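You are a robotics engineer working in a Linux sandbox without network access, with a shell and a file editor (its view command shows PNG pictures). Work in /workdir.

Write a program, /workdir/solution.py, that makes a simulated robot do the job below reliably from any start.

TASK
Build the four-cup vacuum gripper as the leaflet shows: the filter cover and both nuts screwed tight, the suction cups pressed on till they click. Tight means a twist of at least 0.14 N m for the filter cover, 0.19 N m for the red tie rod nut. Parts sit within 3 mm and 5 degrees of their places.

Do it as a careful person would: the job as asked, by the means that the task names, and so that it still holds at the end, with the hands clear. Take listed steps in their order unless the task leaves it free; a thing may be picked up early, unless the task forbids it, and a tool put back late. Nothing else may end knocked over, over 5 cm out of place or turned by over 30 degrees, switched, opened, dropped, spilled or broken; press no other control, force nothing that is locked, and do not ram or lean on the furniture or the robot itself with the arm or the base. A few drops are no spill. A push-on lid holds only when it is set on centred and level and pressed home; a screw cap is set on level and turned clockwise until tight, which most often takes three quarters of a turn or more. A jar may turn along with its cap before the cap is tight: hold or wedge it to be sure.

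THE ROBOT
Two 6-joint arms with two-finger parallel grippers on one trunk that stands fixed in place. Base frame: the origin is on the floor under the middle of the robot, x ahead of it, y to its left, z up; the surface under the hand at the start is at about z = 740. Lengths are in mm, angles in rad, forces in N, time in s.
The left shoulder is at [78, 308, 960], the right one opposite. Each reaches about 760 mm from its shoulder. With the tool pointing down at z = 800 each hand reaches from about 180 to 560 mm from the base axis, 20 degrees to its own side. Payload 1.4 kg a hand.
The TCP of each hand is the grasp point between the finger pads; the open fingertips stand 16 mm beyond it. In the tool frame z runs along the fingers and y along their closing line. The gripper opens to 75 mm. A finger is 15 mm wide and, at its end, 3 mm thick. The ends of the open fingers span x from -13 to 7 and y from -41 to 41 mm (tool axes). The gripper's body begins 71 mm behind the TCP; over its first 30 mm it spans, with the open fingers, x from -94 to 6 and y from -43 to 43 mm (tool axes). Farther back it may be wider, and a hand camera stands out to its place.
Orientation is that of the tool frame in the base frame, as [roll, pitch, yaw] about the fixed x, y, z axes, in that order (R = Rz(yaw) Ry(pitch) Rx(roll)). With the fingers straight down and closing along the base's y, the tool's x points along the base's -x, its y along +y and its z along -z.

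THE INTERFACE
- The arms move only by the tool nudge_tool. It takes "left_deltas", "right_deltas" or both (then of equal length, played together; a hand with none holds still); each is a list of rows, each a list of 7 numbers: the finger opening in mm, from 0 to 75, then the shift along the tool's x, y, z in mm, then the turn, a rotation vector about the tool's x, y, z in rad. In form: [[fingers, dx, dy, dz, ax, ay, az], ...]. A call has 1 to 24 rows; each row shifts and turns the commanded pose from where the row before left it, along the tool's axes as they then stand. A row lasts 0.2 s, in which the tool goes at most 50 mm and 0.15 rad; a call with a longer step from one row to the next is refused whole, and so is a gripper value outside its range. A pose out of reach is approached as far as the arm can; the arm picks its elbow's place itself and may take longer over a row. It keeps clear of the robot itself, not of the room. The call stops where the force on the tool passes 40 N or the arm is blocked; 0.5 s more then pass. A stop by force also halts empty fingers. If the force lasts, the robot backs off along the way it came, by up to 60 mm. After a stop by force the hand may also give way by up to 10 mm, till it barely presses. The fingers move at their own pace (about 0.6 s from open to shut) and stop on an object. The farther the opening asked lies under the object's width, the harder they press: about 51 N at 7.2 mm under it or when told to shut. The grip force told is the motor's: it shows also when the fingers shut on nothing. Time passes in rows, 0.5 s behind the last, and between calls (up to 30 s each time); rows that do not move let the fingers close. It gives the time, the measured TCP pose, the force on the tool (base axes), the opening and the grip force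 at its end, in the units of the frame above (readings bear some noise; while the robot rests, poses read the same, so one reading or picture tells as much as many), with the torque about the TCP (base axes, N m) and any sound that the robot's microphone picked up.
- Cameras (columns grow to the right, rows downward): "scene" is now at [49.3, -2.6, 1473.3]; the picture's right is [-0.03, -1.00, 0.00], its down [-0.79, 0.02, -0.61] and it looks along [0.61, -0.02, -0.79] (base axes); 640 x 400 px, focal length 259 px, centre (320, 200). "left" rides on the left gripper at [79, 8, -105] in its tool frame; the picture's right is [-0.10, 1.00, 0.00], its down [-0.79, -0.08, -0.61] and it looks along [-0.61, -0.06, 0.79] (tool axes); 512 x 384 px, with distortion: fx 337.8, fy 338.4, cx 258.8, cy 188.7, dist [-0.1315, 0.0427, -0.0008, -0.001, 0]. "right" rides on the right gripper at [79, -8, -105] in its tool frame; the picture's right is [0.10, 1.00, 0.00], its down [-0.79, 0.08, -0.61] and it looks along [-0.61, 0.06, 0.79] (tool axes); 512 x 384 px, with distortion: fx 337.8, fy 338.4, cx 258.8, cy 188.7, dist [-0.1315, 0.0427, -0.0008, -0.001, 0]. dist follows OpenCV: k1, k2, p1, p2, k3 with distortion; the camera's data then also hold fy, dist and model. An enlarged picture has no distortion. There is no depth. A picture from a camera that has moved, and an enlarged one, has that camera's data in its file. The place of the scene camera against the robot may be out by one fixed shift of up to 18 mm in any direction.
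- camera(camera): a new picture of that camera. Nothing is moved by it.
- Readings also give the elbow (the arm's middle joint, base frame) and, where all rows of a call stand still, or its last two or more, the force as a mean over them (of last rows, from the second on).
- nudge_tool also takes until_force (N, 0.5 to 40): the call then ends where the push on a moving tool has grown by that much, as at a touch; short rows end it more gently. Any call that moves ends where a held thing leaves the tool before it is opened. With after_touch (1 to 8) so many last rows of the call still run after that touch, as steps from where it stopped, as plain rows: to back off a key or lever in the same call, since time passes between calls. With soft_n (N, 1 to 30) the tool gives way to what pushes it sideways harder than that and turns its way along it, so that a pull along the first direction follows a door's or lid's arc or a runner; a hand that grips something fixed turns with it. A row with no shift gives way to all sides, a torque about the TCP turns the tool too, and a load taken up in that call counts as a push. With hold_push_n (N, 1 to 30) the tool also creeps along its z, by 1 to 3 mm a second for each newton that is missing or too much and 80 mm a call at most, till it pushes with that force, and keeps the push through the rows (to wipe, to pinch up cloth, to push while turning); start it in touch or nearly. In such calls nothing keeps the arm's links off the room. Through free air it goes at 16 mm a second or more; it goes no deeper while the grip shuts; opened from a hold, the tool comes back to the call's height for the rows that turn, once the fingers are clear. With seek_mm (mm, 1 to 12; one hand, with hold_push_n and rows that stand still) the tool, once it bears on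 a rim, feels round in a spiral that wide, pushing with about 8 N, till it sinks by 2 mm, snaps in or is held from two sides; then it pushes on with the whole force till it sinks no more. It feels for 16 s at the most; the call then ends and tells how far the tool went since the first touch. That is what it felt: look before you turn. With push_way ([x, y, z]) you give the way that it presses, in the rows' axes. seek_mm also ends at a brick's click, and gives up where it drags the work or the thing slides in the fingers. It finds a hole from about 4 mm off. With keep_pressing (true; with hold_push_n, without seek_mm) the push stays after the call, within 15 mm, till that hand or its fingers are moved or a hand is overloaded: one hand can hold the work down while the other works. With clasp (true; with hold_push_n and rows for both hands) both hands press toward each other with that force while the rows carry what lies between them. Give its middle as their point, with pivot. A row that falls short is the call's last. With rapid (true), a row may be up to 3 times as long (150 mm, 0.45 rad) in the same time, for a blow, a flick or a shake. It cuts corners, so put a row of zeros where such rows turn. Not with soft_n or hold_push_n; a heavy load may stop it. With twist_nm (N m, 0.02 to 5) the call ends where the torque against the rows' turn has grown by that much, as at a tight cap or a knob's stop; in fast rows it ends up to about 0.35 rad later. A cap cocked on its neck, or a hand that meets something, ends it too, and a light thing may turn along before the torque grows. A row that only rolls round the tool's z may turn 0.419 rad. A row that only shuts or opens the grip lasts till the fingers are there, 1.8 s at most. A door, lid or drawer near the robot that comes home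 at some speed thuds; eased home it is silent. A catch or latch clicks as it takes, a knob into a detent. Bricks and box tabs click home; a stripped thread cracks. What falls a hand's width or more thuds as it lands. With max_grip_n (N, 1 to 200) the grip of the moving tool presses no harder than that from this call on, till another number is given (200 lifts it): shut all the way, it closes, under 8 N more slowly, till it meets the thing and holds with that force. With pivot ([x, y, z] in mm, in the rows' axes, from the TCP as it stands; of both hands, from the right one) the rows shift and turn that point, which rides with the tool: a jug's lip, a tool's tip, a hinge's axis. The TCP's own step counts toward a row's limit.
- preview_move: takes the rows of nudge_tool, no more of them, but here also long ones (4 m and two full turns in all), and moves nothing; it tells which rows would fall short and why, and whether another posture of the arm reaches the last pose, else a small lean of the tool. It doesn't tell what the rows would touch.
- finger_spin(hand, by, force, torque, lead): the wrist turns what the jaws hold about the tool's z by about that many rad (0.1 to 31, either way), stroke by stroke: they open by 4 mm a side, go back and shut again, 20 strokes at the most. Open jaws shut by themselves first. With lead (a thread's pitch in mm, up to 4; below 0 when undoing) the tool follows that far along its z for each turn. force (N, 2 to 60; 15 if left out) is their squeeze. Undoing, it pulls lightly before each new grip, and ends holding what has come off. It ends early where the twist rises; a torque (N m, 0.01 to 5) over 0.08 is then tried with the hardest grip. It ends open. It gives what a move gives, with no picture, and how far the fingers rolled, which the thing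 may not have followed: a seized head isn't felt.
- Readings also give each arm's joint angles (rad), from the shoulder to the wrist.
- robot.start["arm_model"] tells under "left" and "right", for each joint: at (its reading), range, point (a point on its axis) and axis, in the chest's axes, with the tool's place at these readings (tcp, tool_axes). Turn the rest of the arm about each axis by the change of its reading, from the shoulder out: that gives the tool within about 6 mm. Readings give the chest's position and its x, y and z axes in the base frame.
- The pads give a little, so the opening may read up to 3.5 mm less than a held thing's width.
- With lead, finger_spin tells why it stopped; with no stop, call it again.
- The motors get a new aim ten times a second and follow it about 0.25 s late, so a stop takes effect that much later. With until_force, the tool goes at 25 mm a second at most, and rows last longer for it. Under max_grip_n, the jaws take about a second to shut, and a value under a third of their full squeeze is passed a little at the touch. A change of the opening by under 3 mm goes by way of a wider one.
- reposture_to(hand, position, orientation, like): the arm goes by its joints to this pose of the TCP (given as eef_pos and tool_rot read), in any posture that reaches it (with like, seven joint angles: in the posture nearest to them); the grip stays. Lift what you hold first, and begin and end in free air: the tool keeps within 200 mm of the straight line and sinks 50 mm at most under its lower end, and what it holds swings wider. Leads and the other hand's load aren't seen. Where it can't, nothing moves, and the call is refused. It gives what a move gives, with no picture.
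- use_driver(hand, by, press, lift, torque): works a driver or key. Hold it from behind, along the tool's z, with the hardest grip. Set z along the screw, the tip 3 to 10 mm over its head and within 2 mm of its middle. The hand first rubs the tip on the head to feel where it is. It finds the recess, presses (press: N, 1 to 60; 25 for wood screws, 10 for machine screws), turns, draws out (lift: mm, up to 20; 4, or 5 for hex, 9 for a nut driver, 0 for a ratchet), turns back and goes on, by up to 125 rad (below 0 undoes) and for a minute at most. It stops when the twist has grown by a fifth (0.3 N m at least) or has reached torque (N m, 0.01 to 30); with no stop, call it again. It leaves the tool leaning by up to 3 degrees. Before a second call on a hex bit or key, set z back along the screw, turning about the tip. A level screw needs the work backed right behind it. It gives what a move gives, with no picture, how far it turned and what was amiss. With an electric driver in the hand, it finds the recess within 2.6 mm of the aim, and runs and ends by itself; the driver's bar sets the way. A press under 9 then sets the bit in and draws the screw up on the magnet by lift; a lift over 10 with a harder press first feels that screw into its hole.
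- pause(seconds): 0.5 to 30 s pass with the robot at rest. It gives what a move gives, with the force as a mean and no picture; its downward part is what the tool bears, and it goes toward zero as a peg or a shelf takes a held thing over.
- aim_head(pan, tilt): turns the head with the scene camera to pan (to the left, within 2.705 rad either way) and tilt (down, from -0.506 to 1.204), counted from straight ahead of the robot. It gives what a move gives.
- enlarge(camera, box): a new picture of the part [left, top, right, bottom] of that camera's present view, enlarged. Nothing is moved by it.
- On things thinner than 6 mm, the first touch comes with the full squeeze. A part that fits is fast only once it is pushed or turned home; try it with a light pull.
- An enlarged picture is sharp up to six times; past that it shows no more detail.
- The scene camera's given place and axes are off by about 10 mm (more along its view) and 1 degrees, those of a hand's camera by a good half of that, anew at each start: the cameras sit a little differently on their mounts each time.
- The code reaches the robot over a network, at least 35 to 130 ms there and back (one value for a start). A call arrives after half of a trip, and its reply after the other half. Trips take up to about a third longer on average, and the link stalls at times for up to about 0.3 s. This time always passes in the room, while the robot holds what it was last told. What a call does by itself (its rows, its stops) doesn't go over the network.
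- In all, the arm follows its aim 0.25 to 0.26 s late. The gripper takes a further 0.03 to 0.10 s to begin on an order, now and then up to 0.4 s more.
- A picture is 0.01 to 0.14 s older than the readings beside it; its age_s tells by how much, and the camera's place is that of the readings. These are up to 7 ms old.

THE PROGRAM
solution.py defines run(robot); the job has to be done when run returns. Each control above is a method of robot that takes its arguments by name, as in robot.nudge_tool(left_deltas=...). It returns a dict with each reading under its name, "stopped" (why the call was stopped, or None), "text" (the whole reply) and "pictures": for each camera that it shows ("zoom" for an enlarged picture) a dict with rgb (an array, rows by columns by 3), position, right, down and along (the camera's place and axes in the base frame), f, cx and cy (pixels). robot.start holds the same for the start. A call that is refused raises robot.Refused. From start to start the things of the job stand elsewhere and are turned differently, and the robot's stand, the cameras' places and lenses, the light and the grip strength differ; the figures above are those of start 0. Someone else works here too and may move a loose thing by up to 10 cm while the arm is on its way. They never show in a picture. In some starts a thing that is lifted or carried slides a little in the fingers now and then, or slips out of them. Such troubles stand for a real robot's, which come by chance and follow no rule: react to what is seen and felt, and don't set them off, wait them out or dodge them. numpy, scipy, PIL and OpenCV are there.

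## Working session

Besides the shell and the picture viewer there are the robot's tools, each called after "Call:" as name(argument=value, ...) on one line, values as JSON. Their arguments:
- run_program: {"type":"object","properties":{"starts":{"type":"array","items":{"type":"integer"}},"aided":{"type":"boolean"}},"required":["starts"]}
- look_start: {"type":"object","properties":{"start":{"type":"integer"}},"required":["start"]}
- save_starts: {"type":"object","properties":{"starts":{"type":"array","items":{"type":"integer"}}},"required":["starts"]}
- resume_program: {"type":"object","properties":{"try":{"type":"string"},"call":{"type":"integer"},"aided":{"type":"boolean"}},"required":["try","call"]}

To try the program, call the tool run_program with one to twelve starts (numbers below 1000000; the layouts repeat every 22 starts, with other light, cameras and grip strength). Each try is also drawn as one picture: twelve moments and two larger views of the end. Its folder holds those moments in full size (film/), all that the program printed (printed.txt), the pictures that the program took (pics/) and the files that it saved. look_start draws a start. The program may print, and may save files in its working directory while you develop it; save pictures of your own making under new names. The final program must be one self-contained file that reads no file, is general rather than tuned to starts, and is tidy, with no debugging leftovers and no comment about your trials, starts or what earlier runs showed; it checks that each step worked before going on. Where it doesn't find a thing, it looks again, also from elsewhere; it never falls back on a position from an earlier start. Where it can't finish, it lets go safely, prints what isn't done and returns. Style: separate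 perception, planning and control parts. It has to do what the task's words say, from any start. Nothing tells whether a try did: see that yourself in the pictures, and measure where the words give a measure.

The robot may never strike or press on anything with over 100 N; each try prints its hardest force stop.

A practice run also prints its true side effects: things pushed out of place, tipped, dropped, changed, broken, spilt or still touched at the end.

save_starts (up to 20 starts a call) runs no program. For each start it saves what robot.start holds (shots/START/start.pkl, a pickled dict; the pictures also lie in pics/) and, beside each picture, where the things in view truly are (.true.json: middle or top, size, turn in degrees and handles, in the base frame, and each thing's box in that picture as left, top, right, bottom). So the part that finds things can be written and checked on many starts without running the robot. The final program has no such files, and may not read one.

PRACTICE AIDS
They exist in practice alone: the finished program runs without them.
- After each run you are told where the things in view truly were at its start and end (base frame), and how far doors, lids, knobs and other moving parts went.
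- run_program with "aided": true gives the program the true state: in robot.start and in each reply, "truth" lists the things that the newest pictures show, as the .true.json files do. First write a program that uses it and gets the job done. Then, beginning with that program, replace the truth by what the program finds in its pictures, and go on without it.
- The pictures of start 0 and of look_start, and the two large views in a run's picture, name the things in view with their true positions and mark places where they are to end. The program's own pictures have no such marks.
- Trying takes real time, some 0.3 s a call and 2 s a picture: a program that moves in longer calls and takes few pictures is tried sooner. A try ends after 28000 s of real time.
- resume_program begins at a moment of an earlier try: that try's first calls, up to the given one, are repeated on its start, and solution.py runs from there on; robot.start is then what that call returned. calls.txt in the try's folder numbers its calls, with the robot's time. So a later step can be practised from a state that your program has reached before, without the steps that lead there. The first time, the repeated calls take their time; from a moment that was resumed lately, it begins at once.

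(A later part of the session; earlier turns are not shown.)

```bash
cd /workdir && cat src/e_find.py
```

```text
# ======================================================================================
# Perception: finding things by their colours and outlines
# ======================================================================================

# Colours are log(red / green) and log(blue / green), counted from the colour of the table.
GROUND_COLOUR = {NOTHING: (0, 0), GREEN: (-0.085, -0.085), BEIGE: (0.125, -0.07)}
GREY_COLOUR = vec(0.075, 0.085)
HUES = {BRASS: (0.28, -0.96), RED: (1, 0.03), TEAL: (-1, 0.08), BLUE: (-0.7, 0.7)}
GREYS = (METAL, MIRROR, WIRE, WHITE)
EDGE_WORTH = 3.0
BORDER = 50
UPRIGHT_BONUS = 1.15
GRAZING = 0.35


def ramp(value, low, high):
    return np.clip((value - low) / (high - low), 0, 1)


def pixel_grid(low, high):
    return np.stack(np.meshgrid(np.arange(low[0], high[0]), np.arange(low[1], high[1])), axis=-1).astype(float)


def window(image, low, high):
    """A rectangle cut from an image, filled with zeros where it lies outside."""
    cut = np.zeros((high[1] - low[1], high[0] - low[0]), np.float32)
    (u0, v0), (u1, v1) = np.maximum(low, 0), np.minimum(high, image.shape[::-1])
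    if u1 > u0 and v1 > v0:
        cut[v0 - low[1]:v1 - low[1], u0 - low[0]:u1 - low[0]] = image[v0:v1, u0:u1]
    return cut


def chroma(rgb):
    level = np.log(rgb + 6)
    return level[..., ::2] - level[..., 1:2]


def silhouette(view, bodies):
    """The materials that some bodies show in a view, and the first and last pixel of their box."""
    corners = view.project(np.concatenate([pose(shape.box_corners) for shape, pose in bodies]))
    low = np.clip(np.floor(corners.min(0)) - 1, -BORDER, view.size + BORDER - 2).astype(int)
    high = np.clip(np.ceil(corners.max(0)) + 2, low + 2, view.size + BORDER).astype(int)
    rays = view.rays(pixel_grid(low, high))
    return cast_all(bodies, view.pose.p, rays.reshape(-1, 3))[1].reshape(rays.shape[:2]), low, high


class Evidence:
    """For each material, how much each pixel of a view speaks for a yet unknown thing made of it.
    It is reckoned on a picture with so many times fewer pixels each way as `factor` says."""

    def __init__(self, view, factor, known=(), table=None):
        self.fine, self.view, self.maps = view, view.reduced(factor), {}
        self.known = np.zeros(self.view.rgb.shape[:2], int)
        self.open = self.view.rgb.max(-1) > 0
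        if table:
            self.open &= table.holds(self.view.on_level(pixel_grid((0, 0), self.view.size.astype(int)), TABLE_Z), 1)
        for body in known:
            self.paint(body)
        self.hidden = np.zeros(self.open.shape, bool)
        for body in self.view.occluders():
            self.hidden |= self.shown(body) > 0
        self.open &= ~self.hidden
        ground = np.zeros(self.known.shape + (2,), np.float32)
        for material, colour in GROUND_COLOUR.items():
            ground[self.known == material] = colour
        colour, bright = chroma(self.view.rgb), np.log(self.view.rgb[..., 1] + 6)
        bare = self.open & ~self.view.glare & (self.known <= BEIGE) & (np.linalg.norm(colour - ground, axis=-1) < 0.05)
        if bare.sum() > 200:
            colour -= np.median((colour - ground)[bare], axis=0)
        self.bright = bright - (np.median(bright[bare]) if bare.sum() > 200 else np.percentile(bright, 75))
        self.likeness = self.likenesses(colour, ground, self.roughness(factor))
        self.edges = self.edge_field(colour) * ~self.hidden[..., None]

    def roughness(self, factor):
        """How much a surface is striped at the scale of a spring's coils."""
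        grey = np.log(self.fine.reduced(max(1, factor // 2)).rgb[..., 1] + 6)
        ripple = np.clip(600 * np.abs(grey - cv2.GaussianBlur(grey, (0, 0), 1.3)), 0, 255).astype(np.uint8)
        ripple = cv2.resize(cv2.medianBlur(ripple, 11), self.known.shape[::-1], interpolation=cv2.INTER_AREA)
        return ramp(ripple / 600, 0.04, 0.11)

    def likenesses(self, colour, ground, rough):
        strength = np.linalg.norm(colour, axis=-1) + 1e-6
        like = {m: ramp(strength, 0.2, 0.45) * ramp(colour @ hue / strength, 0.8, 0.92) for m, hue in HUES.items()}
        toward, pale = GREY_COLOUR - ground, strength < 0.25
        grey = ((colour - ground) * toward).sum(-1) / (toward ** 2).sum(-1) * pale * ramp(colour[..., 1], -0.07, -0.03)
        grey = np.where(self.view.glare, 0.4, grey)
        like[BLACK] = ramp(-self.bright, 0.7, 1.1) * (strength < 0.3)
        like[METAL] = like[WHITE] = like[PAPER] = ramp(grey, 0.15, 0.55) * (1 - like[BLACK]) * (1 - 0.6 * rough)
        like[MIRROR] = ramp(grey, 0.12, 0.45) * ~self.view.glare
        like[WIRE] = pale * np.maximum(rough * ramp(cv2.blur(grey, (3, 3)), -0.15, 0.15), 0.25 * like[MIRROR])
        for material in (GREEN, BEIGE):
            like[material] = ramp(np.linalg.norm(colour - GROUND_COLOUR[material], axis=-1), 0.07, 0.04)
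        like[BEIGE] = np.maximum(like[BEIGE], 0.5 * self.view.glare)
        return like

    def edge_field(self, colour):
        """Edge strength times the cosine and the sine of twice the direction across the edge."""
        layers = np.dstack([self.bright, 1.5 * np.clip(colour, -0.3, 0.3)]).astype(np.float32)
        gx, gy = cv2.Sobel(layers, -1, 1, 0) / 4, cv2.Sobel(layers, -1, 0, 1) / 4
        field = np.dstack([(gx * gx - gy * gy).sum(-1), 2 * (gx * gy).sum(-1)])
        return field / (np.linalg.norm(field, axis=-1, keepdims=True) + 0.12 ** 2)

    def shown(self, body):
        material, low, _ = silhouette(self.view, [body])
        return window(material, -low, self.view.size.astype(int) - low).astype(int)

    def paint(self, body):
        """Enters a body as known."""
        material = self.shown(body)
        self.known = np.where((material > BEIGE) | (self.known == NOTHING), material, self.known)
        self.open &= material != PAPER
        self.maps = {}

    def near(self, materials):
        return cv2.dilate(np.isin(self.known, materials).astype(np.uint8), np.ones((3, 3))) > 0

    def of(self, material):
        if material not in self.maps:
            taken = self.near(range(METAL, PAPER + 1))
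            if material in ('cos', 'sin'):
                worth = self.edges[..., int(material == 'sin')] * np.where(taken, 0.3, 1.0)
            else:
                like = self.likeness[material] * ~self.near(GREYS + (HOLE, BLACK) if material in GREYS else [material])
                doubt = {MIRROR: 0.05, WHITE: 0.6, PAPER: 0.3}.get(material, 1.0)
                worth = (like - (1 - like) * np.where(taken, 0.15, 1.0) * doubt) * self.open
            self.maps[material] = worth.astype(np.float32)
        return self.maps[material]

    def blobs(self, materials, least):
        """The middle pixels of the patches of `least` mm2 or more that nothing known explains, largest first."""
        mask = np.any([self.of(material) > 0.2 for material in materials], axis=0).astype(np.uint8)
        _, _, stats, middles = cv2.connectedComponentsWithStats(cv2.morphologyEx(mask, cv2.MORPH_CLOSE, np.ones((3, 3))))
        found = [(stat[cv2.CC_STAT_AREA] / self.view.scale(self.view.on_level(middle, TABLE_Z + 20)) ** 2, tuple(middle))
                 for stat, middle in zip(stats[1:], middles[1:]) if stat[cv2.CC_STAT_AREA] > 3]
        return [vec(*middle) for area, middle in sorted(found, reverse=True) if area > least]

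    def peaks(self, materials):
        """The pixels around which most speaks for a small thing that nothing known explains, best first."""
        like = cv2.GaussianBlur(np.max([self.of(material) for material in materials], axis=0).clip(0), (0, 0), 4)
        v, u = np.nonzero((like == cv2.dilate(like, np.ones((15, 15)))) & (like > 0.12))
        return [vec(u[k], v[k]) for k in np.argsort(-like[v, u])]

    def slide(self, bodies, steps, scale, others=()):
        """Slides the image of some bodies by up to so many pixels: the best worth (mm2), its share of
        the greatest possible worth, and the shift that has it."""
        material, low, high = silhouette(self.view, bodies)
        layers = {m: (material == m).astype(np.float32) for m in np.unique(material) if m not in (NOTHING, HOLE)}
        outline = Outline(self.view, bodies, others, 1.5, 2 - BORDER)
        if not layers or not len(outline):
            return 0.0, 0.0, np.zeros(2)
        shown = window(~self.hidden, low, high)
        greatest = sum((layer * shown).sum() for layer in layers.values()) + len(outline) * 1.5 * EDGE_WORTH * scale
        u, v = np.clip(np.round(outline.pixels).astype(int) - low, 0, high - low - 1).T
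        nx, ny = outline.normals.T
        for name, value in (('cos', nx * nx - ny * ny), ('sin', 2 * nx * ny)):
            layers[name] = np.zeros(material.shape, np.float32)
            np.add.at(layers[name], (v, u), value * 1.5 * EDGE_WORTH * scale)
        worth = sum(cv2.matchTemplate(window(self.of(m), low - steps, high + steps), layer, cv2.TM_CCORR)
                    for m, layer in layers.items())
        _, best, _, where = cv2.minMaxLoc(worth)
        return best / scale ** 2, best / greatest, vec(*where) - steps

    def match(self, shape, pose, reach):
        """As slide, for one body that moves on its level by up to `reach` mm; gives its pose last. Seen
        from nearly that level, it moves only sideways."""
        view, middle = self.view, pose(shape.middle)
        worth, share, shift = self.slide([(shape, pose)], math.ceil(reach * view.scale(middle)), view.scale(middle))
        pixel, sight = view.project(middle) + shift, middle - view.pose.p
        if unit(sight)[2] > -GRAZING:
            return worth, share, pose.shifted((norm(sight) * view.rays(pixel) - sight) * (1, 1, 0))
        return worth, share, centred_on(view, pixel, shape, pose)


class Thing:
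    """A thing of some kind at a pose in the base frame."""

    def __init__(self, kind, pose, shape=None):
        self.kind, self.pose, self.shape = kind, pose, shape or kind.shape

    def at(self, pose):
        return Thing(self.kind, pose, self.shape)

    @property
    def body(self):
        return self.shape, self.pose

    @property
    def middle(self):
        return self.pose(self.shape.middle)

    @property
    def top(self):
        return self.pose(self.shape.extremes)[:, 2].max()

    @property
    def lying(self):
        return abs(self.pose.axis[2]) < 0.7

    @property
    def inverted(self):
        return self.pose.axis[2] <= -0.7


def bodies_of(things):
    return [thing.body for thing in things]


def resting_prior(thing, height_error):
    """How far a thing that rests on something may be from a first guess of its pose. The coils of a spring tell no height."""
    if thing.kind is SPRING:
        height_error = 0.15
    if not thing.kind.round:
        return pose_prior((8, 8, height_error), (0.01 * height_error, 0.006 * height_error, 0.1), rot_z(thing.pose.yaw))
    if thing.lying:
        return pose_prior((5, 5, height_error + 0.5), (0.02, 0.08, 0.25), rot_z(azimuth(thing.pose.axis)))
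    return pose_prior((5, 5, height_error), (0.01, 0.01, 0.1))


def ground_level(spots, boards, margin=0.0):
    on_board = [np.all(np.abs(board.pose.inv()(spots)[..., :2]) < BOARD_SIZE / 2 - margin, axis=-1) for board in boards]
    return TABLE_Z + BOARD_TOP * np.any(on_board, axis=0)


def box_surface(low, high, spacing):
    axes = [np.linspace(a, b, math.ceil((b - a) / spacing) + 1) for a, b in zip(low, high)]
    points = np.array(list(itertools.product(*axes)))
    return points[np.any((points == low) | (points == high), axis=1)]


@functools.lru_cache(maxsize=None)
def footprint(kind):
    """Points under a thing that stands upright, in its own frame."""
    low, high = kind.shape.box_corners[[0, -1]]
    points = box_surface(low, (*high[:2], low[2]), 4)
    return points[np.isfinite(kind.shape.cast(1e4 * UP, (points * 0.98 - 1e4 * UP) / 1e4)[0])]


def laid_down(bar, boards, margin):
    """A bar as it comes to rest at its place: on a board, on the table, or slanting from one to the other."""
    flat = Pose(rot_z(bar.pose.yaw), bar.pose.p)
    ground = flat(footprint(bar.kind))
    ground[:, 2] = ground_level(ground, boards, margin)
    planes = ConvexHull(np.r_[ground, [flat.p - 100 * UP]]).equations
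    planes = planes[planes[:, 2] > 0.95]
    rises = -(planes[:, :3] @ flat.p + planes[:, 3]) / planes[:, 2]
    return bar.at(Pose(turn_onto(UP, planes[rises.argmin(), :3]) @ flat.R, flat.p + rises.min() * UP))


def resting_poses(kind, spot):
    poses = [kind.upright(spot)] + ([] if kind.reversible else [kind.inverted(spot)])
    return poses + [kind.lying(spot, k * math.pi / 8) for k in range(8 if kind.reversible else 16)]


def centred_on(view, pixel, shape, pose):
    middle = pose(shape.middle)
    return pose.shifted(view.on_level(pixel, middle[2]) - middle)


class Sighting:
    """A guess at a thing after it has been fitted to a view, and how well it explains that view."""

    def __init__(self, thing, evidence, others, height_error, reaches=(4, 3, 2, 2)):
        view = evidence.fine
        self.fit = fit_edges([view], [thing.body], others, reaches, resting_prior(thing, height_error))
        self.thing = thing.at(self.fit.motion * thing.pose)
        worth, self.share, _ = evidence.match(*self.thing.body, 0)
        length = self.fit.count * OUTLINE_STEP / view.scale(thing.middle)
        self.worth = worth + 2 * EDGE_WORTH * length * (self.fit.support - 0.45)
        self.worth *= 1.0 if self.thing.lying or self.thing.inverted else UPRIGHT_BONUS


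def grounded(view, thing, boards):
    """A round part moved along the line of sight onto the table or a board; onto both where the edge of that is near."""
    pixel, foot = view.project(thing.middle), thing.pose(thing.shape.extremes)[:, 2].min()
    level = min(GROUNDS, key=lambda ground: abs(ground - foot))
    for ground in GROUNDS:
        moved = thing.at(centred_on(view, pixel, thing.shape, thing.pose.shifted((ground - level) * UP)))
        if ground in [ground_level(moved.middle, boards, margin) for margin in (-8, 8)]:
            yield moved


def explain_blob(evidence, pixel, kinds, known, boards, height_error):
    """The best sighting of a round part, of any of the kinds and in any resting pose, near a pixel."""
    level = ground_level(evidence.view.on_level(pixel, TABLE_Z + 20), boards)
    sightings = []
    for kind in kinds:
        tries = [evidence.match(kind.shape, centred_on(evidence.view, pixel, kind.shape, pose), 22)
                 for pose in resting_poses(kind, level * UP)]
        tries = sorted(tries[:2], key=lambda t: -t[0]) + sorted(tries[2:], key=lambda t: -t[0])[:2]
        sightings += [Sighting(thing, evidence, known, height_error) for worth, _, pose in tries if worth >= 0.6 * max(t[0] for t in tries)
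                      for thing in grounded(evidence.view, Thing(kind, pose), boards)]
    return max(sightings, key=lambda s: s.worth, default=None)


def find_round_parts(evidence, kinds, known, boards, height_error):
    """Explains the coloured and the grey patches of a view one by one; the sightings, best first."""
    found, known = [], list(known)
    for materials in ((TEAL,), (RED,), (BRASS,), GREYS):
        suspects = [kind for kind in kinds if kind.material in materials]
        tried = []
        while suspects and len(tried) < 24:
            fresh = [pixel for pixel in evidence.blobs(materials, 50) + evidence.peaks(materials) if all(norm(pixel - t) > 4 for t in tried)]
            if not fresh:
                break
            tried.append(fresh[0])
            best = explain_blob(evidence, fresh[0], suspects, known, boards, height_error)
            if best and best.share > 0.22 and best.worth > 300:
                found.append(best)
                known.append(best.thing.body)
                evidence.paint(best.thing.body)
    return sorted(found, key=lambda s: -s.worth)


def best_match(evidence, thing, guesses, reach):
    """The best matching pose of a large thing within so many mm of any of the guesses, or None."""
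    pose = max([(0.0, 0.0, None)] + [evidence.match(thing.shape, guess, reach) for guess in guesses], key=lambda t: t[0])[2]
    if pose is None:
        return None
    tries = [evidence.match(thing.shape, Pose(rot_z(turn * RAD) @ pose.R, pose.p), 12) for turn in (-3, -1.5, 0, 1.5, 3)]
    return thing.at(max(tries, key=lambda t: t[0])[2])


def find_large(evidence, thing, yaws, seeds=2):
    """A board, a bar or the flange, sought at the largest patches of its material and where it was last."""
    guesses = [centred_on(evidence.view, pixel, thing.shape, Pose(rot_z(yaw), thing.pose.p))
               for pixel in evidence.blobs([thing.kind.material], 300)[:seeds] for yaw in yaws]
    return best_match(evidence, thing, guesses + [thing.pose] * bool(thing.pose.p[0]), 70)


def sight_bar(evidence, guess, others, boards, height_error):
    """The sighting of a bar from a rough guess at its pose. One at the very edge of a board may lie on it or beside it."""
    bar = Sighting(guess, evidence, others, 6, (16, 12, 8, 6, 4, 3)).thing
    for _ in range(2):
        seen = evidence.view.project(bar.middle)
        guesses = [bar.at(centred_on(evidence.view, seen, *laid_down(bar, boards, margin).body)) for margin in (5.0, 0.0)]
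        sighting = max((Sighting(guess, evidence, others, height_error) for guess in guesses),
                       key=lambda s: s.fit.support - 0.3 * angle_between(s.thing.pose.axis, UP))
        bar = sighting.thing
    return sighting


def refined(view, thing, others=()):
    """A large thing that stands flat on the table, fitted to a view."""
    prior = pose_prior((20, 20, 0.1), (1e-3, 1e-3, 0.1))
    return thing.at(fit_edges([view], [thing.body], others, (12, 8, 6, 4, 3, 2, 2), prior, thing.pose.p).motion * thing.pose)


def level_camera(view, things, doubted):
    """Lifts and tilts the camera of a view, and shifts some things that lie flat on the table, till their edges agree: the
    share of those that do, the camera's pose and the things. The edges of the doubted one steer the camera only at last."""
    view, things, pivot = copy.copy(view), list(things), np.mean([thing.pose.p for thing in things], axis=0)
    prior = np.diag(np.r_[40, 0.05, 0.05, [40, 40, 0.2] * len(things)] ** -2)
    start, so_far = view.pose.p, np.zeros(len(prior))
    for reach in (16, 16, 12, 12, 8, 8, 6, 6, 4, 3, 2, 2):
        outline = Outline(view, bodies_of(things))
        owner = outline.owner[:, None]
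        jacobian = np.hstack([-edge_jacobian(view, outline, pivot)[:, 2:5] * ((owner != doubted) | (reach < 4))] + [
            edge_jacobian(view, outline, thing.pose.p)[:, (0, 1, 5)] * (owner == k) for k, thing in enumerate(things)])
        step, _, support = solve_edges([(jacobian, *find_edges(view, outline, reach))], reach, prior, so_far)
        so_far += step
        view.pose = view.pose.turned_about(rot((step[1], step[2], 0)), pivot).shifted(step[0] * UP)
        things = [thing.at(thing.pose.nudged(vec(x, y, 0, 0, 0, turn))) for thing, (x, y, turn) in zip(things, step[3:].reshape(-1, 3))]
    back = (start - view.pose.p) * (1, 1, 0)
    return support, view.pose.shifted(back), [thing.at(thing.pose.shifted(back)) for thing in things]


def straight_border(points):
    """Slope and offset of the line x = slope * y + offset that most of the (x, y) points lie on."""
    ends = points[np.linspace(0, len(points) - 1, 14).astype(int)]
    lines = [np.polyfit((a[1], b[1]), (a[0], b[0]), 1) for a, b in itertools.combinations(ends, 2) if abs(a[1] - b[1]) > 40]
    close = max((np.abs(np.polyval(line, points[:, 1]) - points[:, 0]) < 4 for line in lines), key=np.sum)
    return np.polyfit(points[close, 1], points[close, 0], 1)


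class Table:
    """The table top: a frame in the middle of its front edge with x pointing across it, and its half length."""

    DEPTH = 560.0

    def __init__(self, view, ahead):
        """`ahead` is a frame whose x points roughly across the table."""
        x, y = np.meshgrid(np.arange(150.0, 900, 2), np.arange(-1000.0, 1000, 2), indexing='ij')
        ground = np.dstack([x, y, np.full(x.shape, TABLE_Z)])
        pixels = view.project(ahead(ground))
        rgb = view.sample(cv2.GaussianBlur(view.rgb, (0, 0), 1.5), pixels)
        seen = view.holds(pixels, 4) & (rgb[..., 1] > 0)
        lit = rgb[..., 1] > 0.45 * np.median(rgb[seen][:, 1])
        colour = chroma(rgb)
        top = seen & lit & ((colour.sum(-1) < 0.07) & (np.abs(colour).max(-1) < 0.16))
        _, labels, stats, _ = cv2.connectedComponentsWithStats(
            cv2.morphologyEx(top.astype(np.uint8), cv2.MORPH_OPEN, np.ones((5, 5))))
        top = labels == 1 + stats[1:, cv2.CC_STAT_AREA].argmax()
        columns = np.flatnonzero(top.any(0) & (np.abs(y[0]) < 520))
        slope, offset = straight_border(ground[top.argmax(0)[columns], columns][:, :2])
        frame = Pose(rot_z(-math.atan(slope)), (offset, 0, TABLE_Z))
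        right, left = np.percentile(frame.inv()(ground[top])[:, 1], (0.15, 99.85))
        self.frame, self.half = ahead * frame * Pose(None, (0, (left + right) / 2, 0)), (left - right) / 2

    def grid(self, spacing):
        return self.frame(list(itertools.product(np.arange(40, self.DEPTH, spacing), np.arange(-self.half, self.half, spacing), [0])))

    def holds(self, points, margin=0.0):
        local = self.frame.inv()(points)
        return (local[..., 0] > margin) & (local[..., 0] < self.DEPTH) & (np.abs(local[..., 1]) < self.half - margin)
```

```bash
cd /workdir && cat src/g_world.py src/f_calibrate.py
```

```text
# ======================================================================================
# Perception: the state of the table
# ======================================================================================

ROUND_KINDS = (FILTER, COVER, SPACER, SPRING, PLUNGER, NUT, CUP)
WIDE_REACHES = (32, 24, 16, 12, 8, 6, 4, 3, 2, 2)
TABLE_POINTS = np.array([(x, y, TABLE_Z) for x in range(280, 700, 15) for y in range(-600, 700, 15)], float)


class Setback(Exception):
    """A step did not work out; it may be tried again."""


class Impasse(Exception):
    """A step has been tried often enough."""


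class World:
    """What is known of the table: its top, the leaflet, the boards, the assembly and the loose parts."""

    def __init__(self, facing):
        self.ahead, self.table, self.leaflet, self.scene_pose = Pose(rot_z(facing)), None, None, None
        self.boards, self.loose, self.seen_close, self.filled, self.site = [], [], [], {}, None
        self.assembly, self.carried, self.failed_grips = Thing(FLANGE, Pose(None, TABLE_Z * UP)), False, []

    def things(self, *without):
        standing = self.boards + [self.leaflet] + [self.assembly] * (not self.carried) + self.loose
        return [thing for thing in standing if thing not in without]

    def bodies(self, *without):
        return bodies_of(self.things(*without))

    def wanted(self, kind):
        return sum(slot.kind is kind and slot not in self.filled for slot in SLOTS)

    def fill(self, slot, height=0.0):
        """Enters a part as being in its place, so far over its seat."""
        self.filled[slot] = height
        self.assembly = self.assembly_without()

    def vacate(self, slot):
        self.filled.pop(slot, None)
        self.assembly = self.assembly_without()

    def assembly_without(self, *slots):
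        shape = Shape().join(FLANGE.shape, (0, 0, 0))
        for slot, over in self.filled.items():
            if slot not in slots:
                shape.join(slot.kind.shape, slot.at + over * UP)
        return Thing(FLANGE, self.assembly.pose, shape)

    def seat(self, slot):
        return Thing(slot.kind, self.assembly.pose * Pose(None, slot.at))

    def forget(self, thing):
        self.loose = [other for other in self.loose if other is not thing]

    def remove(self, thing):
        self.forget(thing)
        self.carried = thing is self.assembly

    def add(self, thing):
        if thing.kind is FLANGE:
            self.assembly, self.carried = thing.at(Pose(rot_z(thing.pose.yaw), (*thing.pose.p[:2], TABLE_Z))), False
            return self.assembly
        self.loose.append(thing)
        self.seen_close.append(thing)
        return thing

    def replace(self, old, new):
        self.remove(old)
        return self.add(new)

    def read(self, picture, pose):
        """Finds everything anew in a picture of the whole table. What a hand has seen from close by is kept,
        and so is what was known before and may only be hidden now."""
        view = View(picture, self.scene_pose or pose)
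        view = View(picture, view.pose, table_balance(view, self.ahead(TABLE_POINTS)), [(trunk_shape(), pose.inv())])
        table = self.table or Table(view, self.ahead)
        evidence = Evidence(view, 4, [], table)
        leaflet = self.leaflet or best_match(evidence, Thing(LEAFLET, Pose()), [
            table.frame * Pose(rot_z(yaw * RAD), (450, 0, 0)) for yaw in range(-20, 21, 5)], 120)
        boards = [find_large(evidence, Thing(kind, Pose(None, TABLE_Z * UP)), table.frame.yaw + np.arange(-48, 49, 6) * RAD, 1)
                  for kind in BOARDS]
        if leaflet:
            evidence.paint(leaflet.body)
        assembly = find_large(evidence, self.assembly, self.assembly.pose.yaw + np.arange(-90, 90, 6) * RAD)
        if None in boards + [assembly, leaflet]:
            raise Setback('the flange, a board or the leaflet is not in view')
        if self.scene_pose is None:
            start = view.pose
            _, view.pose, (*boards, assembly) = max((level_camera(view, boards + [assembly], k) for k in range(4)), key=lambda t: t[0])
            foot = view.on_level(View(picture, start).project(leaflet.pose.p), TABLE_Z)
            self.leaflet = refined(view, leaflet.at(Pose(leaflet.pose.R, foot)))
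            self.scene_pose, self.table, self.boards, self.assembly = view.pose, Table(view, self.ahead), boards, assembly
        else:
            self.boards, self.assembly = [refined(view, board) for board in boards], refined(view, assembly)
        former, self.carried = self.loose, False
        self.loose = [thing for thing in former if thing in self.seen_close]
        evidence = Evidence(view, 4, self.bodies(), self.table)
        for kind in (CARRIER, KEEPER):
            bar = self.missing(kind) and find_large(evidence, Thing(kind, Pose(None, (TABLE_Z + 6) * UP)), np.arange(0, 180, 6) * RAD)
            if bar:
                self.loose.append(sight_bar(evidence, bar, self.bodies(), self.boards, 0.5).thing)
                evidence.paint(self.loose[-1].body)
        self.add_round_parts(view, 0.5)
        for thing in former:
            if self.missing(thing.kind) and all(norm(thing.middle - other.middle) > 15 for other in self.loose):
                self.loose.append(thing)
        self.view = view  #dev

    def parts(self, kind):
        return [thing for thing in self.loose if thing.kind is kind]

    def missing(self, kind):
        return self.wanted(kind) - len(self.parts(kind))

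    def add_round_parts(self, view, height_error):
        """Enters the likeliest of the parts in a view that are still missing."""
        kinds = [kind for kind in ROUND_KINDS if self.missing(kind)]
        evidence = Evidence(view, 2, self.bodies(), self.table)
        for sighting in find_round_parts(evidence, kinds, self.bodies(), self.boards, height_error):
            if self.missing(sighting.thing.kind):
                self.loose.append(sighting.thing)


def sight_part(view, thing, world):
    """The sighting of a thing in a close view of the place where it should be; a round one may lie otherwise than was thought."""
    others = world.bodies(thing)
    evidence = Evidence(view, 2 ** max(1, round(math.log2(view.scale(thing.middle) / 0.9))), others)
    guess = thing.at(evidence.match(*thing.body, 15)[2])
    if thing.kind in (CARRIER, KEEPER):
        return sight_bar(evidence, guess, others, world.boards, 1.5)

    def best_of(guesses):
        return max((Sighting(guess, evidence, others, 1.0, (16, 8, 6, 4, 3, 2, 2)) for guess in guesses), key=lambda s: s.worth)

    sight = unit(guess.middle - view.pose.p)
    if sight[2] > -GRAZING:
        return best_of([guess.at(guess.pose.shifted(along * sight * (1, 1, 0))) for along in (0, -4, 4)] + [thing])
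    if not thing.kind.round:
        return best_of([guess, thing])
    expected = best_of([*grounded(view, guess, world.boards), thing])
    other = explain_blob(evidence, evidence.view.project(guess.middle), [thing.kind], others, world.boards, 1.0)
    rival = best_of([other.thing]) if other else expected
    return rival if rival.worth > 1.35 * max(expected.worth, 0) + 40 else expected


def sight_assembly(view, assembly, others):
    """The fit of the assembly to a view; whatever is amiss with the model of the arm becomes part of its pose."""
    near = fit_edges([view], [assembly.body], others, (12, 8, 6, 4, 3, 2, 2), pose_prior((3, 3, 0.8), (0.004, 0.004, 0.02)))
    far = fit_edges([view], [assembly.body], others, (32, 32, 24, 16, 12, 8, 6, 4, 3, 2, 2), pose_prior((8, 8, 0.8), (0.004, 0.004, 0.1)))
    return far if far.support > near.support + 0.03 else near


def sight_load(view, held, tool, others):
    """The pose of a part that is pinched between the fingers, and the share of its edges that agree. Rings are easily taken
    for one another, so it is sought from several guesses, and from ever wilder ones while it is not seen clearly.
    A spring shows too little of its height and tilt."""
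    shift, turn = ((0.8, 0.3, 0.1), vec(0.002, 0.003, 0.002)) if held.kind is SPRING else ((0.8, 0.4, 0.8), vec(0.03, 0.04, 0.01))
    pad, prior = tool(PAD), pose_prior(shift, turn, tool.R)

    def fitted(pose, reaches, prior):
        fit = fit_edges([view], [(held.shape, pose)], others, reaches, prior, pad)
        return fit.motion * pose, fit.support

    def guess(depth=0.0, cant=0.0, tilt=0.0):
        return held.pose.turned_about(rot(tool.R @ (cant, tilt, 0) * RAD), pad).shifted(depth * unit(pad - view.pose.p))

    def better(known, rival):
        return rival if rival[1] > known[1] + 0.05 + 0.1 * (angle_between(rival[0].axis, held.pose.axis) > 6 * RAD) else known

    tries = [fitted(held.pose.shifted(x * tool.R[:, 0]), (8, 6, 4, 3), pose_prior(shift, turn / 4, tool.R))
             for x in (0, -1.2, 1.2, -2.4, 2.4, -3.6, 3.6)]
    pose = max(tries, key=lambda t: t[1] - 0.005 * norm(t[0].p - held.pose.p))[0]
    best = better(fitted(pose, (4, 3, 2, 2), prior), fitted(held.pose, WIDE_REACHES, 0.2 * prior))
    if best[1] < held.kind.clearness + 0.08 and held.kind is not SPRING:
        guesses = [guess(depth, cant) for depth in range(-12, 13, 6) for cant in (-7, 0, 7)] + [guess(cant=cant) for cant in (-14, 14)]
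        guesses += [guess(depth, 0, tilt) for depth in (-6, 6) for tilt in (-12, 12)] + [guess(tilt=tilt) for tilt in range(-28, 29, 8)]
        guesses += [held.pose.shifted(-slip * UP) for slip in (4, 8, 12)]
        pose = max((fitted(pose, WIDE_REACHES[:-2], 0.05 * prior) for pose in guesses), key=lambda t: t[1])[0]
        best = better(best, fitted(pose, (8, 6, 4, 3, 2, 2), 0.2 * prior))
    return best


def sight_height(view, world, frame, slot):
    """How far over its seat a part is seen in the assembly, and the share of its edges that agree with that."""
    seat, prior, tries = frame * Pose(None, slot.at), pose_prior((0.4, 0.4, 1.5), (0.01, 0.01, 0.01)), []
    cases = [(world.assembly_without(slot), np.arange(0, min(slot.depth, 20) + 3, 2.5))]
    if slot.spring:
        cases.append((world.assembly_without(slot, slot.spring), [-slot.rim]))
    for rest, heights in cases:
        for pose in [seat.shifted(height * UP) for height in heights]:
            fit = fit_edges([view], [(slot.kind.shape, pose)], [(rest.shape, frame)], (6, 4, 3, 2), prior)
            tries.append(((fit.motion * pose).p[2] - seat.p[2], fit.support))
    return max(tries, key=lambda t: t[1])


# ======================================================================================
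# Perception: where the hands and their cameras truly are
# ======================================================================================

class ArmModel:
    """Takes the joint readings of an arm to the true poses of its tool and its camera. It learns the
    joints' zero errors, their sag under weight, the place of the arm and the seat of the camera."""

    ZEROS, PLACE, SAG, SEAT = slice(0, 6), slice(6, 12), slice(12, 16), slice(16, 22)
    USUAL = np.r_[np.zeros(12), 0.0, 0.0, 0.09, 0.13, np.zeros(6)]
    SPREAD = np.r_[0.02, 0.03, 0.03, 0.05, 0.04, 0.05, [22] * 3, [0.02] * 3, 0.02, 0.02, 0.04, 0.04, [4] * 3, [0.008] * 3]
    ROUGHNESS = vec(0.6, 0.6, 0.6, 0.003, 0.003, 0.003)
    GAZE = Pose(None, (0, 0, 230))

    def __init__(self, hand):
        self.hand = hand
        self.forget()

    def forget(self):
        self.sightings, self.seat_seen, self.seat_weight = [], nominal_mount(self.hand), np.zeros((6, 6))
        self.adopt(self.USUAL)

    def adopt(self, values):
        self.values = values
        self.place = Pose(None, shoulder(self.hand)).nudged(values[self.PLACE]) * Pose(None, -shoulder(self.hand))
        self.mount = nominal_mount(self.hand).nudged(values[self.SEAT])

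    def bend(self, q):
        """How far the joints truly stand from their readings."""
        frames = arm_frames(self.hand, q)
        weight_at = frames[-1]((-40, 0, -90))
        axes = [frames[1].R[:, 1]] * 3 + [SIDE[self.hand] * frames[4].R[:, 0]]
        levers = [axis[1] * (weight_at - frame.p)[0] - axis[0] * (weight_at - frame.p)[1]
                  for axis, frame in zip(axes, frames[1:5])]
        return self.values[self.ZEROS] + np.r_[0, self.values[self.SAG] * levers / 1000, 0]

    def tool(self, q):
        return self.place * tool_pose(self.hand, q + self.bend(q))

    def camera(self, q):
        return self.tool(q) * self.mount

    def joints(self, pose):
        """The readings at which the tool has this pose; NaN if there are none."""
        local = self.place.inv() * pose
        true = joints_for(self.hand, local.R, local.p)
        return true - self.bend(true - self.bend(true))

    def rough_tools(self, q):
        """As tool, for a stack of readings along a way: the rotations and the positions."""
        R, p = tool_poses(self.hand, q + np.linspace(self.bend(q[0]), self.bend(q[-1]), len(q)))
        return self.place.R @ R, self.place(p)

    def rough_joints(self, R, p):
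        """As joints, for a stack of poses and without the sag."""
        back = self.place.inv()
        return joints_for(self.hand, back.R @ R, back(p)) - self.values[self.ZEROS]

    def learn_seat(self, mount, information):
        self.seat_seen, self.seat_weight = mount, np.linalg.cholesky(information + 1e-9 * np.eye(6)).T
        self.refit()

    def learn(self, q, camera, information):
        """Enters a camera pose that was measured at these readings, with its information about the gaze point."""
        spread = np.linalg.inv(information + 1e-6 * np.eye(6)) + np.diag(self.ROUGHNESS ** 2)
        self.sightings.append((q, camera * self.GAZE, np.linalg.cholesky(np.linalg.inv(spread)).T))
        self.refit()

    def misfits(self):
        return [weight @ (self.camera(q) * self.GAZE).twist_to(seen) for q, seen, weight in self.sightings]

    def refit(self):
        def residuals(x):
            self.adopt(self.USUAL + x * self.SPREAD)
            softened = [m / (1 + m @ m / 25) ** 0.25 for m in self.misfits()]
            return np.concatenate([x, self.seat_weight @ self.mount.twist_to(self.seat_seen)] + softened)

        residuals(least_squares(residuals, (self.values - self.USUAL) / self.SPREAD, method='lm', ftol=1e-4).x)


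def camera_shifted(view, shift):
    """The pose of a camera that has been turned so that its picture moves by so many pixels."""
    return Pose(turn_onto(view.rays(view.centre + shift), view.rays(view.centre)) @ view.pose.R, view.pose.p)


def locate_camera(view, landmarks, others, lost):
    """The fit that puts the camera of a view right among known bodies. If it is lost, it first
    slides their image over the picture, as seen from places round about and with some roll."""
    evidence = lost and Evidence(view, 4)

    def slid(pose):
        evidence.view.pose = pose
        worth, _, shift = evidence.slide(landmarks, 20, 0.3)
        return worth, camera_shifted(evidence.view, shift)

    for spacing, rolls in [(32, (-4.5, -1.5, 1.5, 4.5)), (16, (-1.5, 0, 1.5))] * lost:
        shifts = [0 * UP] + [spacing * heading(k * math.pi / 3) for k in range(6)]
        guesses = [view.pose.shifted(shift) * Pose(rot_z(roll * RAD)) for shift in shifts for roll in rolls]
        view.pose = max(map(slid, guesses), key=lambda t: t[0])[1]
    for reaches in ((16, 12, 10, 8, 6, 5) if lost else (8, 6, 4), (4, 3, 2, 2)):
        gaze = view.pose * ArmModel.GAZE
        fit = fit_edges([view], landmarks, others, reaches, pose_prior(12, 0.05), gaze.p)
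        view.pose = fit.motion.inv() * view.pose
    return fit


def locate_fingers(shots, mount):
    """The seat of a hand's camera from (picture, opening) pairs in which the fingers stand out against
    the table: its pose in the tool frame, the information about it, and the share of edges that agree."""
    views = [(View(picture, mount), [(finger_shape(opening), Pose())]) for picture, opening in shots]
    evidence = Evidence(views[0][0], 1)
    shift = evidence.slide(views[0][1], 40, 20.0)[2]
    seat = mount.shifted(140 * (evidence.view.rays(evidence.view.centre) - evidence.view.rays(evidence.view.centre + shift)))
    prior = pose_prior(4, 0.008)
    for reach in (10, 8, 6, 4, 3, 2, 2, 2):
        rows = []
        for view, fingers in views:
            view.pose = seat
            outline = Outline(view, fingers)
            rows.append((-edge_jacobian(view, outline, seat.p), *find_edges(view, outline, reach)))
        step, information, support = solve_edges(rows, reach, prior, mount.twist_to(seat))
        seat = seat.nudged(step)
    return seat, information, support
```

```bash
cd /workdir && cat src/j_job.py
```

```text
# ======================================================================================
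# Control: getting ready, and handling the parts
# ======================================================================================

HOVER, FAR_REACH = 40.0, 665.0
SEARCH_POINTS = [(x, y, 0) for x in (410, 240, 70) for y in (-330, -110, 110, -550, 330, 550)]
SCAN_SWINGS, BOARD_REACH = {'left': (-1.2, 1.2), 'right': (1.2, -0.6)}, 570


class Handler:
    """Looks at the table, and takes and leaves things with either arm."""

    def __init__(self, robot):
        self.rig, self.grips_in_use, self.setbacks = Rig(robot), [], 0
        self.world = World(self.rig.facing)
        self.arms = {hand: Arm(self.rig, hand) for hand in SIDE}
        self.models = {hand: arm.model for hand, arm in self.arms.items()}

    def planner(self, *without):
        return Planner(self.world, self.models, self.world.things(*without))

    def go(self, arm, q):
        """Brings an arm to some joint readings by a way that is clear, with the other arm out of that way."""
        for other in self.arms.values():
            if other is not arm:
                self.park(other)
        self.travel(arm, q)

    def travel(self, arm, q):
        load = arm.load.pose(box_surface(*arm.load.shape.box_corners[[0, -1]], 15)) if arm.load else NO_LOAD
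        legs = self.planner().route(arm.hand, arm.q, q, max(arm.opening, arm.width), load)
        if legs is None:
            raise Setback('no clear way for the arm was found')
        stopped = arm.travel([corner for leg in legs if leg for corner in leg + leg[-1:]], 0.7 if arm.load else 1.0)
        if stopped:
            raise Setback(f'the arm was stopped on its way: {stopped}')

    def park(self, arm):
        if self.world.table is None:
            arm.travel([arm.parking])
        elif not arm.parked:
            self.travel(arm, arm.parking)

    def survey(self):
        """Finds everything on the table anew."""
        for arm in self.arms.values():
            self.park(arm)
        pose, boxes = self.rig.face_table()
        in_view = [arm for arm in self.arms.values() if SIDE[arm.hand] * self.rig.facing > 0]
        self.world.read(self.scan_around(*in_view, pose, boxes) if in_view else self.rig.scan(boxes), pose)
        overview(self, self.world.view)  #dev

    def scan_around(self, arm, pose, boxes):
        """Scans the table past an arm that cannot leave the picture, by swinging it to one side and then to the other."""
        pictures, limbs = [], []
        for swing in np.add(SCAN_SWINGS[arm.hand], self.rig.facing):
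            arm.travel([arm.raised(swing), arm.raised(swing, 520, 90, 0.7)])
            pictures.append(self.rig.scan(boxes))
            limbs.append(View(pictures[-1], pose).project([frame.p for frame in arm_frames(arm.hand, arm.q)]))
            arm.travel([arm.raised(swing)])
        self.park(arm)
        return merge(*pictures, limbs)

    def search(self, kind):
        """Looks for a part of which none is known, from the head and then through the hands' cameras."""
        self.survey()
        for point in self.world.table.frame(SEARCH_POINTS):
            if self.world.parts(kind):
                return
            planner = self.planner()
            arm = self.arms[min(planner.hands, key=lambda hand: reach_of(hand, point))]
            for q in viewpoints(planner, arm.hand, [point], 1):
                arm.opening = 75.0
                self.go(arm, q)
                view = self.take_bearing(arm)
                self.world.add_round_parts(view, 1.0)
                shot(self, arm, view, self.world.bodies(), [], 'search')  #dev
        if not self.world.parts(kind):
            raise Setback(f'no {kind.name} is to be seen')

    def get_ready(self):
        """Finds the things on the table, and by the large ones where the hands truly are. An arm that is far from both boards stays parked."""
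        world = self.world = World(self.rig.facing)
        self.survey()
        before = world.boards + [world.assembly]
        near = {hand: [board.pose.p for board in world.boards if reach_of(hand, board.pose.p) < BOARD_REACH] for hand in SIDE}
        for hand in filter(near.get, SIDE):
            self.calibrate(self.arms[hand], near[hand])
        self.survey()
        for old, new in zip(before, world.boards + [world.assembly]):
            if norm(old.middle - new.middle) > 4 or abs(math.sin(old.pose.yaw - new.pose.yaw)) > 0.04:
                raise Setback(f'the {old.kind.name} has been moved')

    def calibrate(self, arm, boards):
        """Learns where a hand and its camera truly are, from views of the flange and of the boards at some points."""
        flange = self.world.assembly.pose.p
        arm.model.forget()
        arm.opening = 75.0
        for landmarks in [[flange]] + [[(flange + board) / 2, board] for board in boards]:
            for q in viewpoints(self.planner(), arm.hand, landmarks, 5):
                self.go(arm, q)
                if not arm.model.seat_weight.any():
                    self.find_fingers(arm)
                self.take_bearing(arm)
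        say('calibrated', len(arm.model.sightings), np.array([norm(m) for m in arm.model.misfits()]))  #dev
        if len(arm.model.sightings) < 5 or not arm.model.seat_weight.any():
            raise Setback(f'the {arm.hand} camera does not recognise the table')

    def find_fingers(self, arm):
        shots = []
        for opening in (20.0, 75.0):
            arm.grip(opening)
            shots.append((arm.look().picture, arm.width))
        seat, information, support = locate_fingers(shots[::-1], arm.model.mount)
        if support > 0.7:
            arm.model.learn_seat(seat, information)

    def take_bearing(self, arm):
        """Improves the model of an arm from what its camera sees now, and gives that view."""
        world, view = self.world, arm.look()
        if not arm.model.sightings:
            arm.balance = table_balance(view, world.ahead(TABLE_POINTS))
            view = View(view.picture, view.pose, arm.balance, view.screens)
        fit = locate_camera(view, world.bodies(world.leaflet), [world.leaflet.body], len(arm.model.sightings) < 5)
        if fit.support > 0.62:
            arm.model.learn(arm.q, view.pose, fit.information)
        view.pose = arm.model.camera(arm.q)
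        return view

    def sight(self, arm, thing):
        """A thing at the pose where the hand's camera finds it, close to where it was thought to be."""
        view = arm.look(thing.pose(thing.shape.box_corners), 256)
        sighting = sight_part(view, thing, self.world)
        shot(self, arm, view, [sighting.thing.body], self.world.bodies(thing), 'sight')  #dev
        say('sight', thing.kind.name, round(sighting.fit.support, 2), round(float(sighting.share), 2), tw(thing.pose, sighting.thing.pose), versus(sighting.thing))  #dev
        if sighting.fit.support < (0.35 if sighting.share > 0.22 else 0.5):
            self.world.forget(thing)
            raise Setback(f'the {thing.kind.name} is not where it was')
        return self.world.replace(thing, sighting.thing)

    def take(self, thing, grip):
        """Picks a thing up with the grip that comes closest to the planned one, unless a close look calls for a new plan."""
        arm, kind = self.arms[grip.hand], thing.kind
        arm.opening = grip.opening
        self.go(arm, arm.joints(grip.pose.shifted(HOVER * UP)))
        thing = self.sight(arm, thing)
        grip = self.planner(thing).grip_like(grip, thing)
        if grip is None:
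            return False
        arm.opening = grip.opening
        clear = max(6.0, thing.top + 3 - grip.pose(FINGERTIP)[2]) if kind.round else 6.0
        arm.descend(grip.pose, (clear + 6, clear, 0))
        say('at grip', tw(arm.pose, grip.pose))  #dev
        arm.grip(0.0, max_grip_n=kind.squeeze)
        arm.load, arm.hold = pinched(grip.thing.at(arm.pose.inv() * grip.thing.pose), grip.place), grip
        self.world.remove(thing)
        if abs(arm.width - grip.place[1]) > 4:
            say('width', arm.width, grip.place[1])  #dev
            self.let_go(arm, grip.opening)
            raise Setback(f'the fingers missed the {kind.name}')
        arm.move(arm.pose.shifted(HOVER * UP), 7, -kind.weight)
        self.inspect(arm)
        return True

    def check_hold(self, arm):
        if arm.width < arm.hold.place[1] - 8:
            kind, arm.load = arm.load.kind, None
            raise Setback(f'the {kind.name} has slipped out of the fingers')

    def inspect(self, arm):
        """Finds how the load lies in the fingers; tells whether it was recognised, less strictly with each setback."""
        held = arm.held
        view = arm.look(held.pose(held.shape.box_corners), 170)
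        self.check_hold(arm)
        pose, support = sight_load(view, held, arm.pose, self.world.bodies())
        arm.load = held.at(arm.pose.inv() * pose)
        shot(self, arm, view, [arm.held.body], [], 'load')  #dev
        pad = Pose(None, arm.hold.place[0] * UP)  #dev
        say('load', round(support, 2), tw(arm.pose.inv() * held.pose * pad, arm.load.pose * pad), 'at', (arm.load.pose * pad).p, arm.width, versus(arm.held))  #dev
        return support > held.kind.clearness * (1 - 0.12 * self.setbacks)

    def let_go(self, arm, opening, rise=HOVER):
        arm.grip(min(75.0, opening))
        arm.load = None
        arm.move(arm.pose.shifted(rise * UP), 8, 0.0)

    def put_down(self, arm, grip):
        """Leaves the load on the table, as near to the resting pose of the planned grip as the hand allows."""
        self.go(arm, arm.joints(grip.pose.shifted(25 * UP)))
        self.inspect(arm)
        pose, rise = self.planner().leaving_pose(arm.load, grip)
        say('put down', rise)  #dev
        arm.descend(pose.shifted(max(0.0, rise - 1.5) * UP), (11, 5))
        arm.move(pose.shifted((-2 if rise < 1.5 else rise - 1.5) * UP))
        arm.relax()
        rest = arm.held
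        self.let_go(arm, grip.opening)
        return self.sight(arm, self.world.add(settled(rest, grip.thing)))

    def fetch(self, things, goals_of):
        """Takes one of some things of a kind, by way of stopovers if need be, with a grip that suits one of
        the goals that a planner is asked for. Gives the arm and the grip of that goal."""
        world, kind = self.world, things[0].kind
        for _ in range(12):
            planner = self.planner(*things * (not kind.round))
            goals = goals_of(planner)
            leg, nearest = planner.transfer(things, goals), min(things, key=remoteness)
            drag = goals and self.is_too_far(nearest, leg, goals) and planner.without(nearest).drag(nearest)
            if drag:
                things = self.pull_closer(nearest, *drag)
                continue
            if leg is None:
                self.make_room(things, bool(goals))
                continue
            _, thing, taking, leaving = leg
            arm, last = self.arms[taking.hand], any(leaving is goal[0] for goal in goals)
            self.grips_in_use = [taking, leaving]
            say('PLAN', kind.name, thing.middle, desc(taking), '>', desc(leaving), round(leg[0], 1), 'final' if last else 'stop')  #dev
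            if not self.take(thing, taking):
                things = [world.assembly if kind is FLANGE else world.loose[-1]]
            elif last:
                return arm, leaving
            else:
                things = [self.put_down(arm, leaving)]
        raise Setback(f'the {kind.name} could not be brought into the right grip')

    def is_too_far(self, thing, leg, goals):
        """Whether a thing is better drawn closer than taken with the best leg that was found, or after making room for it."""
        if not thing.kind.round:
            return thing.kind in HOLE_TOP and (leg is None or leg[0] > 3.2)
        if remoteness(thing) < FAR_REACH:
            return False
        leg = leg or self.planner(*self.world.loose).transfer([thing], goals)
        return leg is None or leg[0] > 6 - self.setbacks

    def pull_closer(self, thing, drag, hand, start):
        """Draws a thing over the table with the shut fingers, unless a close look calls for a new plan; gives the parts of its kind as they then lie."""
        arm = self.arms[hand]
        say('PLAN', 'DRAG', thing.middle, hand, drag.end, drag.stroke, start.axis, drag.stages[-1].middle, round(drag.stages[-1].pose.yaw / RAD), 0, 'drag')  #dev
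        arm.opening = 50.0
        self.go(arm, arm.joints(start.shifted(HOVER * UP)))
        seen = self.sight(arm, thing)
        if abs(seen.pose.axis @ thing.pose.axis) < 0.9:
            return self.world.parts(thing.kind)
        start = start.shifted(drag.point_on(seen) - drag.point_on(thing))
        self.world.forget(seen)
        arm.grip(0.0, max_grip_n=20.0)
        arm.descend(start, (15, 6))
        arm.move(start.shifted(-3 * UP), push=2.5)
        arm.move(start.shifted(drag.stroke - 3 * UP), 8, onward=True)
        arm.relax()
        arm.move(arm.pose.shifted(HOVER * UP))
        self.world.loose.append(drag.stages[-1])
        self.survey()
        return self.world.parts(thing.kind)

    def set_aside(self, thing):
        self.put_down(*self.fetch([thing], lambda planner: planner.resting_goals(thing.kind)))

    def make_room(self, things, seat_is_free):
        """Sets aside a part that keeps the hand from some things, or from the assembly."""
        hindrance = self.planner().hindrance(things if seat_is_free else [self.world.assembly])
        say('HINDRANCE', hindrance and (hindrance.kind.name, hindrance.middle))  #dev
        if hindrance is None:
            raise Setback(f'no way was found to handle the {things[0].kind.name}')
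        self.set_aside(hindrance)

    def free_hands(self):
        """Puts down whatever a hand still holds."""
        for arm in self.arms.values():
            if arm.load:
                arm.grip(0.0)
                if arm.width < arm.hold.place[1] - 8:
                    arm.load = None
                else:
                    self.grips_in_use = [onward_costs(self.planner().resting_goals(arm.load.kind))(arm.hold)[1] or arm.hold]
                    self.put_down(arm, *self.grips_in_use)


def pinched(load, place):
    """A load as the closing fingers leave it: midway between them and square to their pads."""
    if not load.kind.round and place != FLANGE_NECK:
        point, across = load.pose((load.pose.inv()(PAD)[0], 0, place[0])), load.pose.R[:, 1]
        turn = turn_onto(across, vec(0, math.copysign(1, across[1]), 0))
    else:
        point, turn = load.pose(place[0] * UP), turn_onto(load.pose.axis, load.pose.axis * (1, 0, 1))
    return load.at(load.pose.turned_about(turn, point).shifted((0, -point[1], 0)))


def settled(thing, planned):
    """A thing that has been let go near a planned resting pose, as it comes to rest."""
    pose = Pose(turn_onto(thing.pose.axis, planned.pose.axis) @ thing.pose.R, planned.pose.p)
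    return thing.at(pose.shifted((thing.middle - pose(thing.shape.middle)) * (1, 1, 0)))
```

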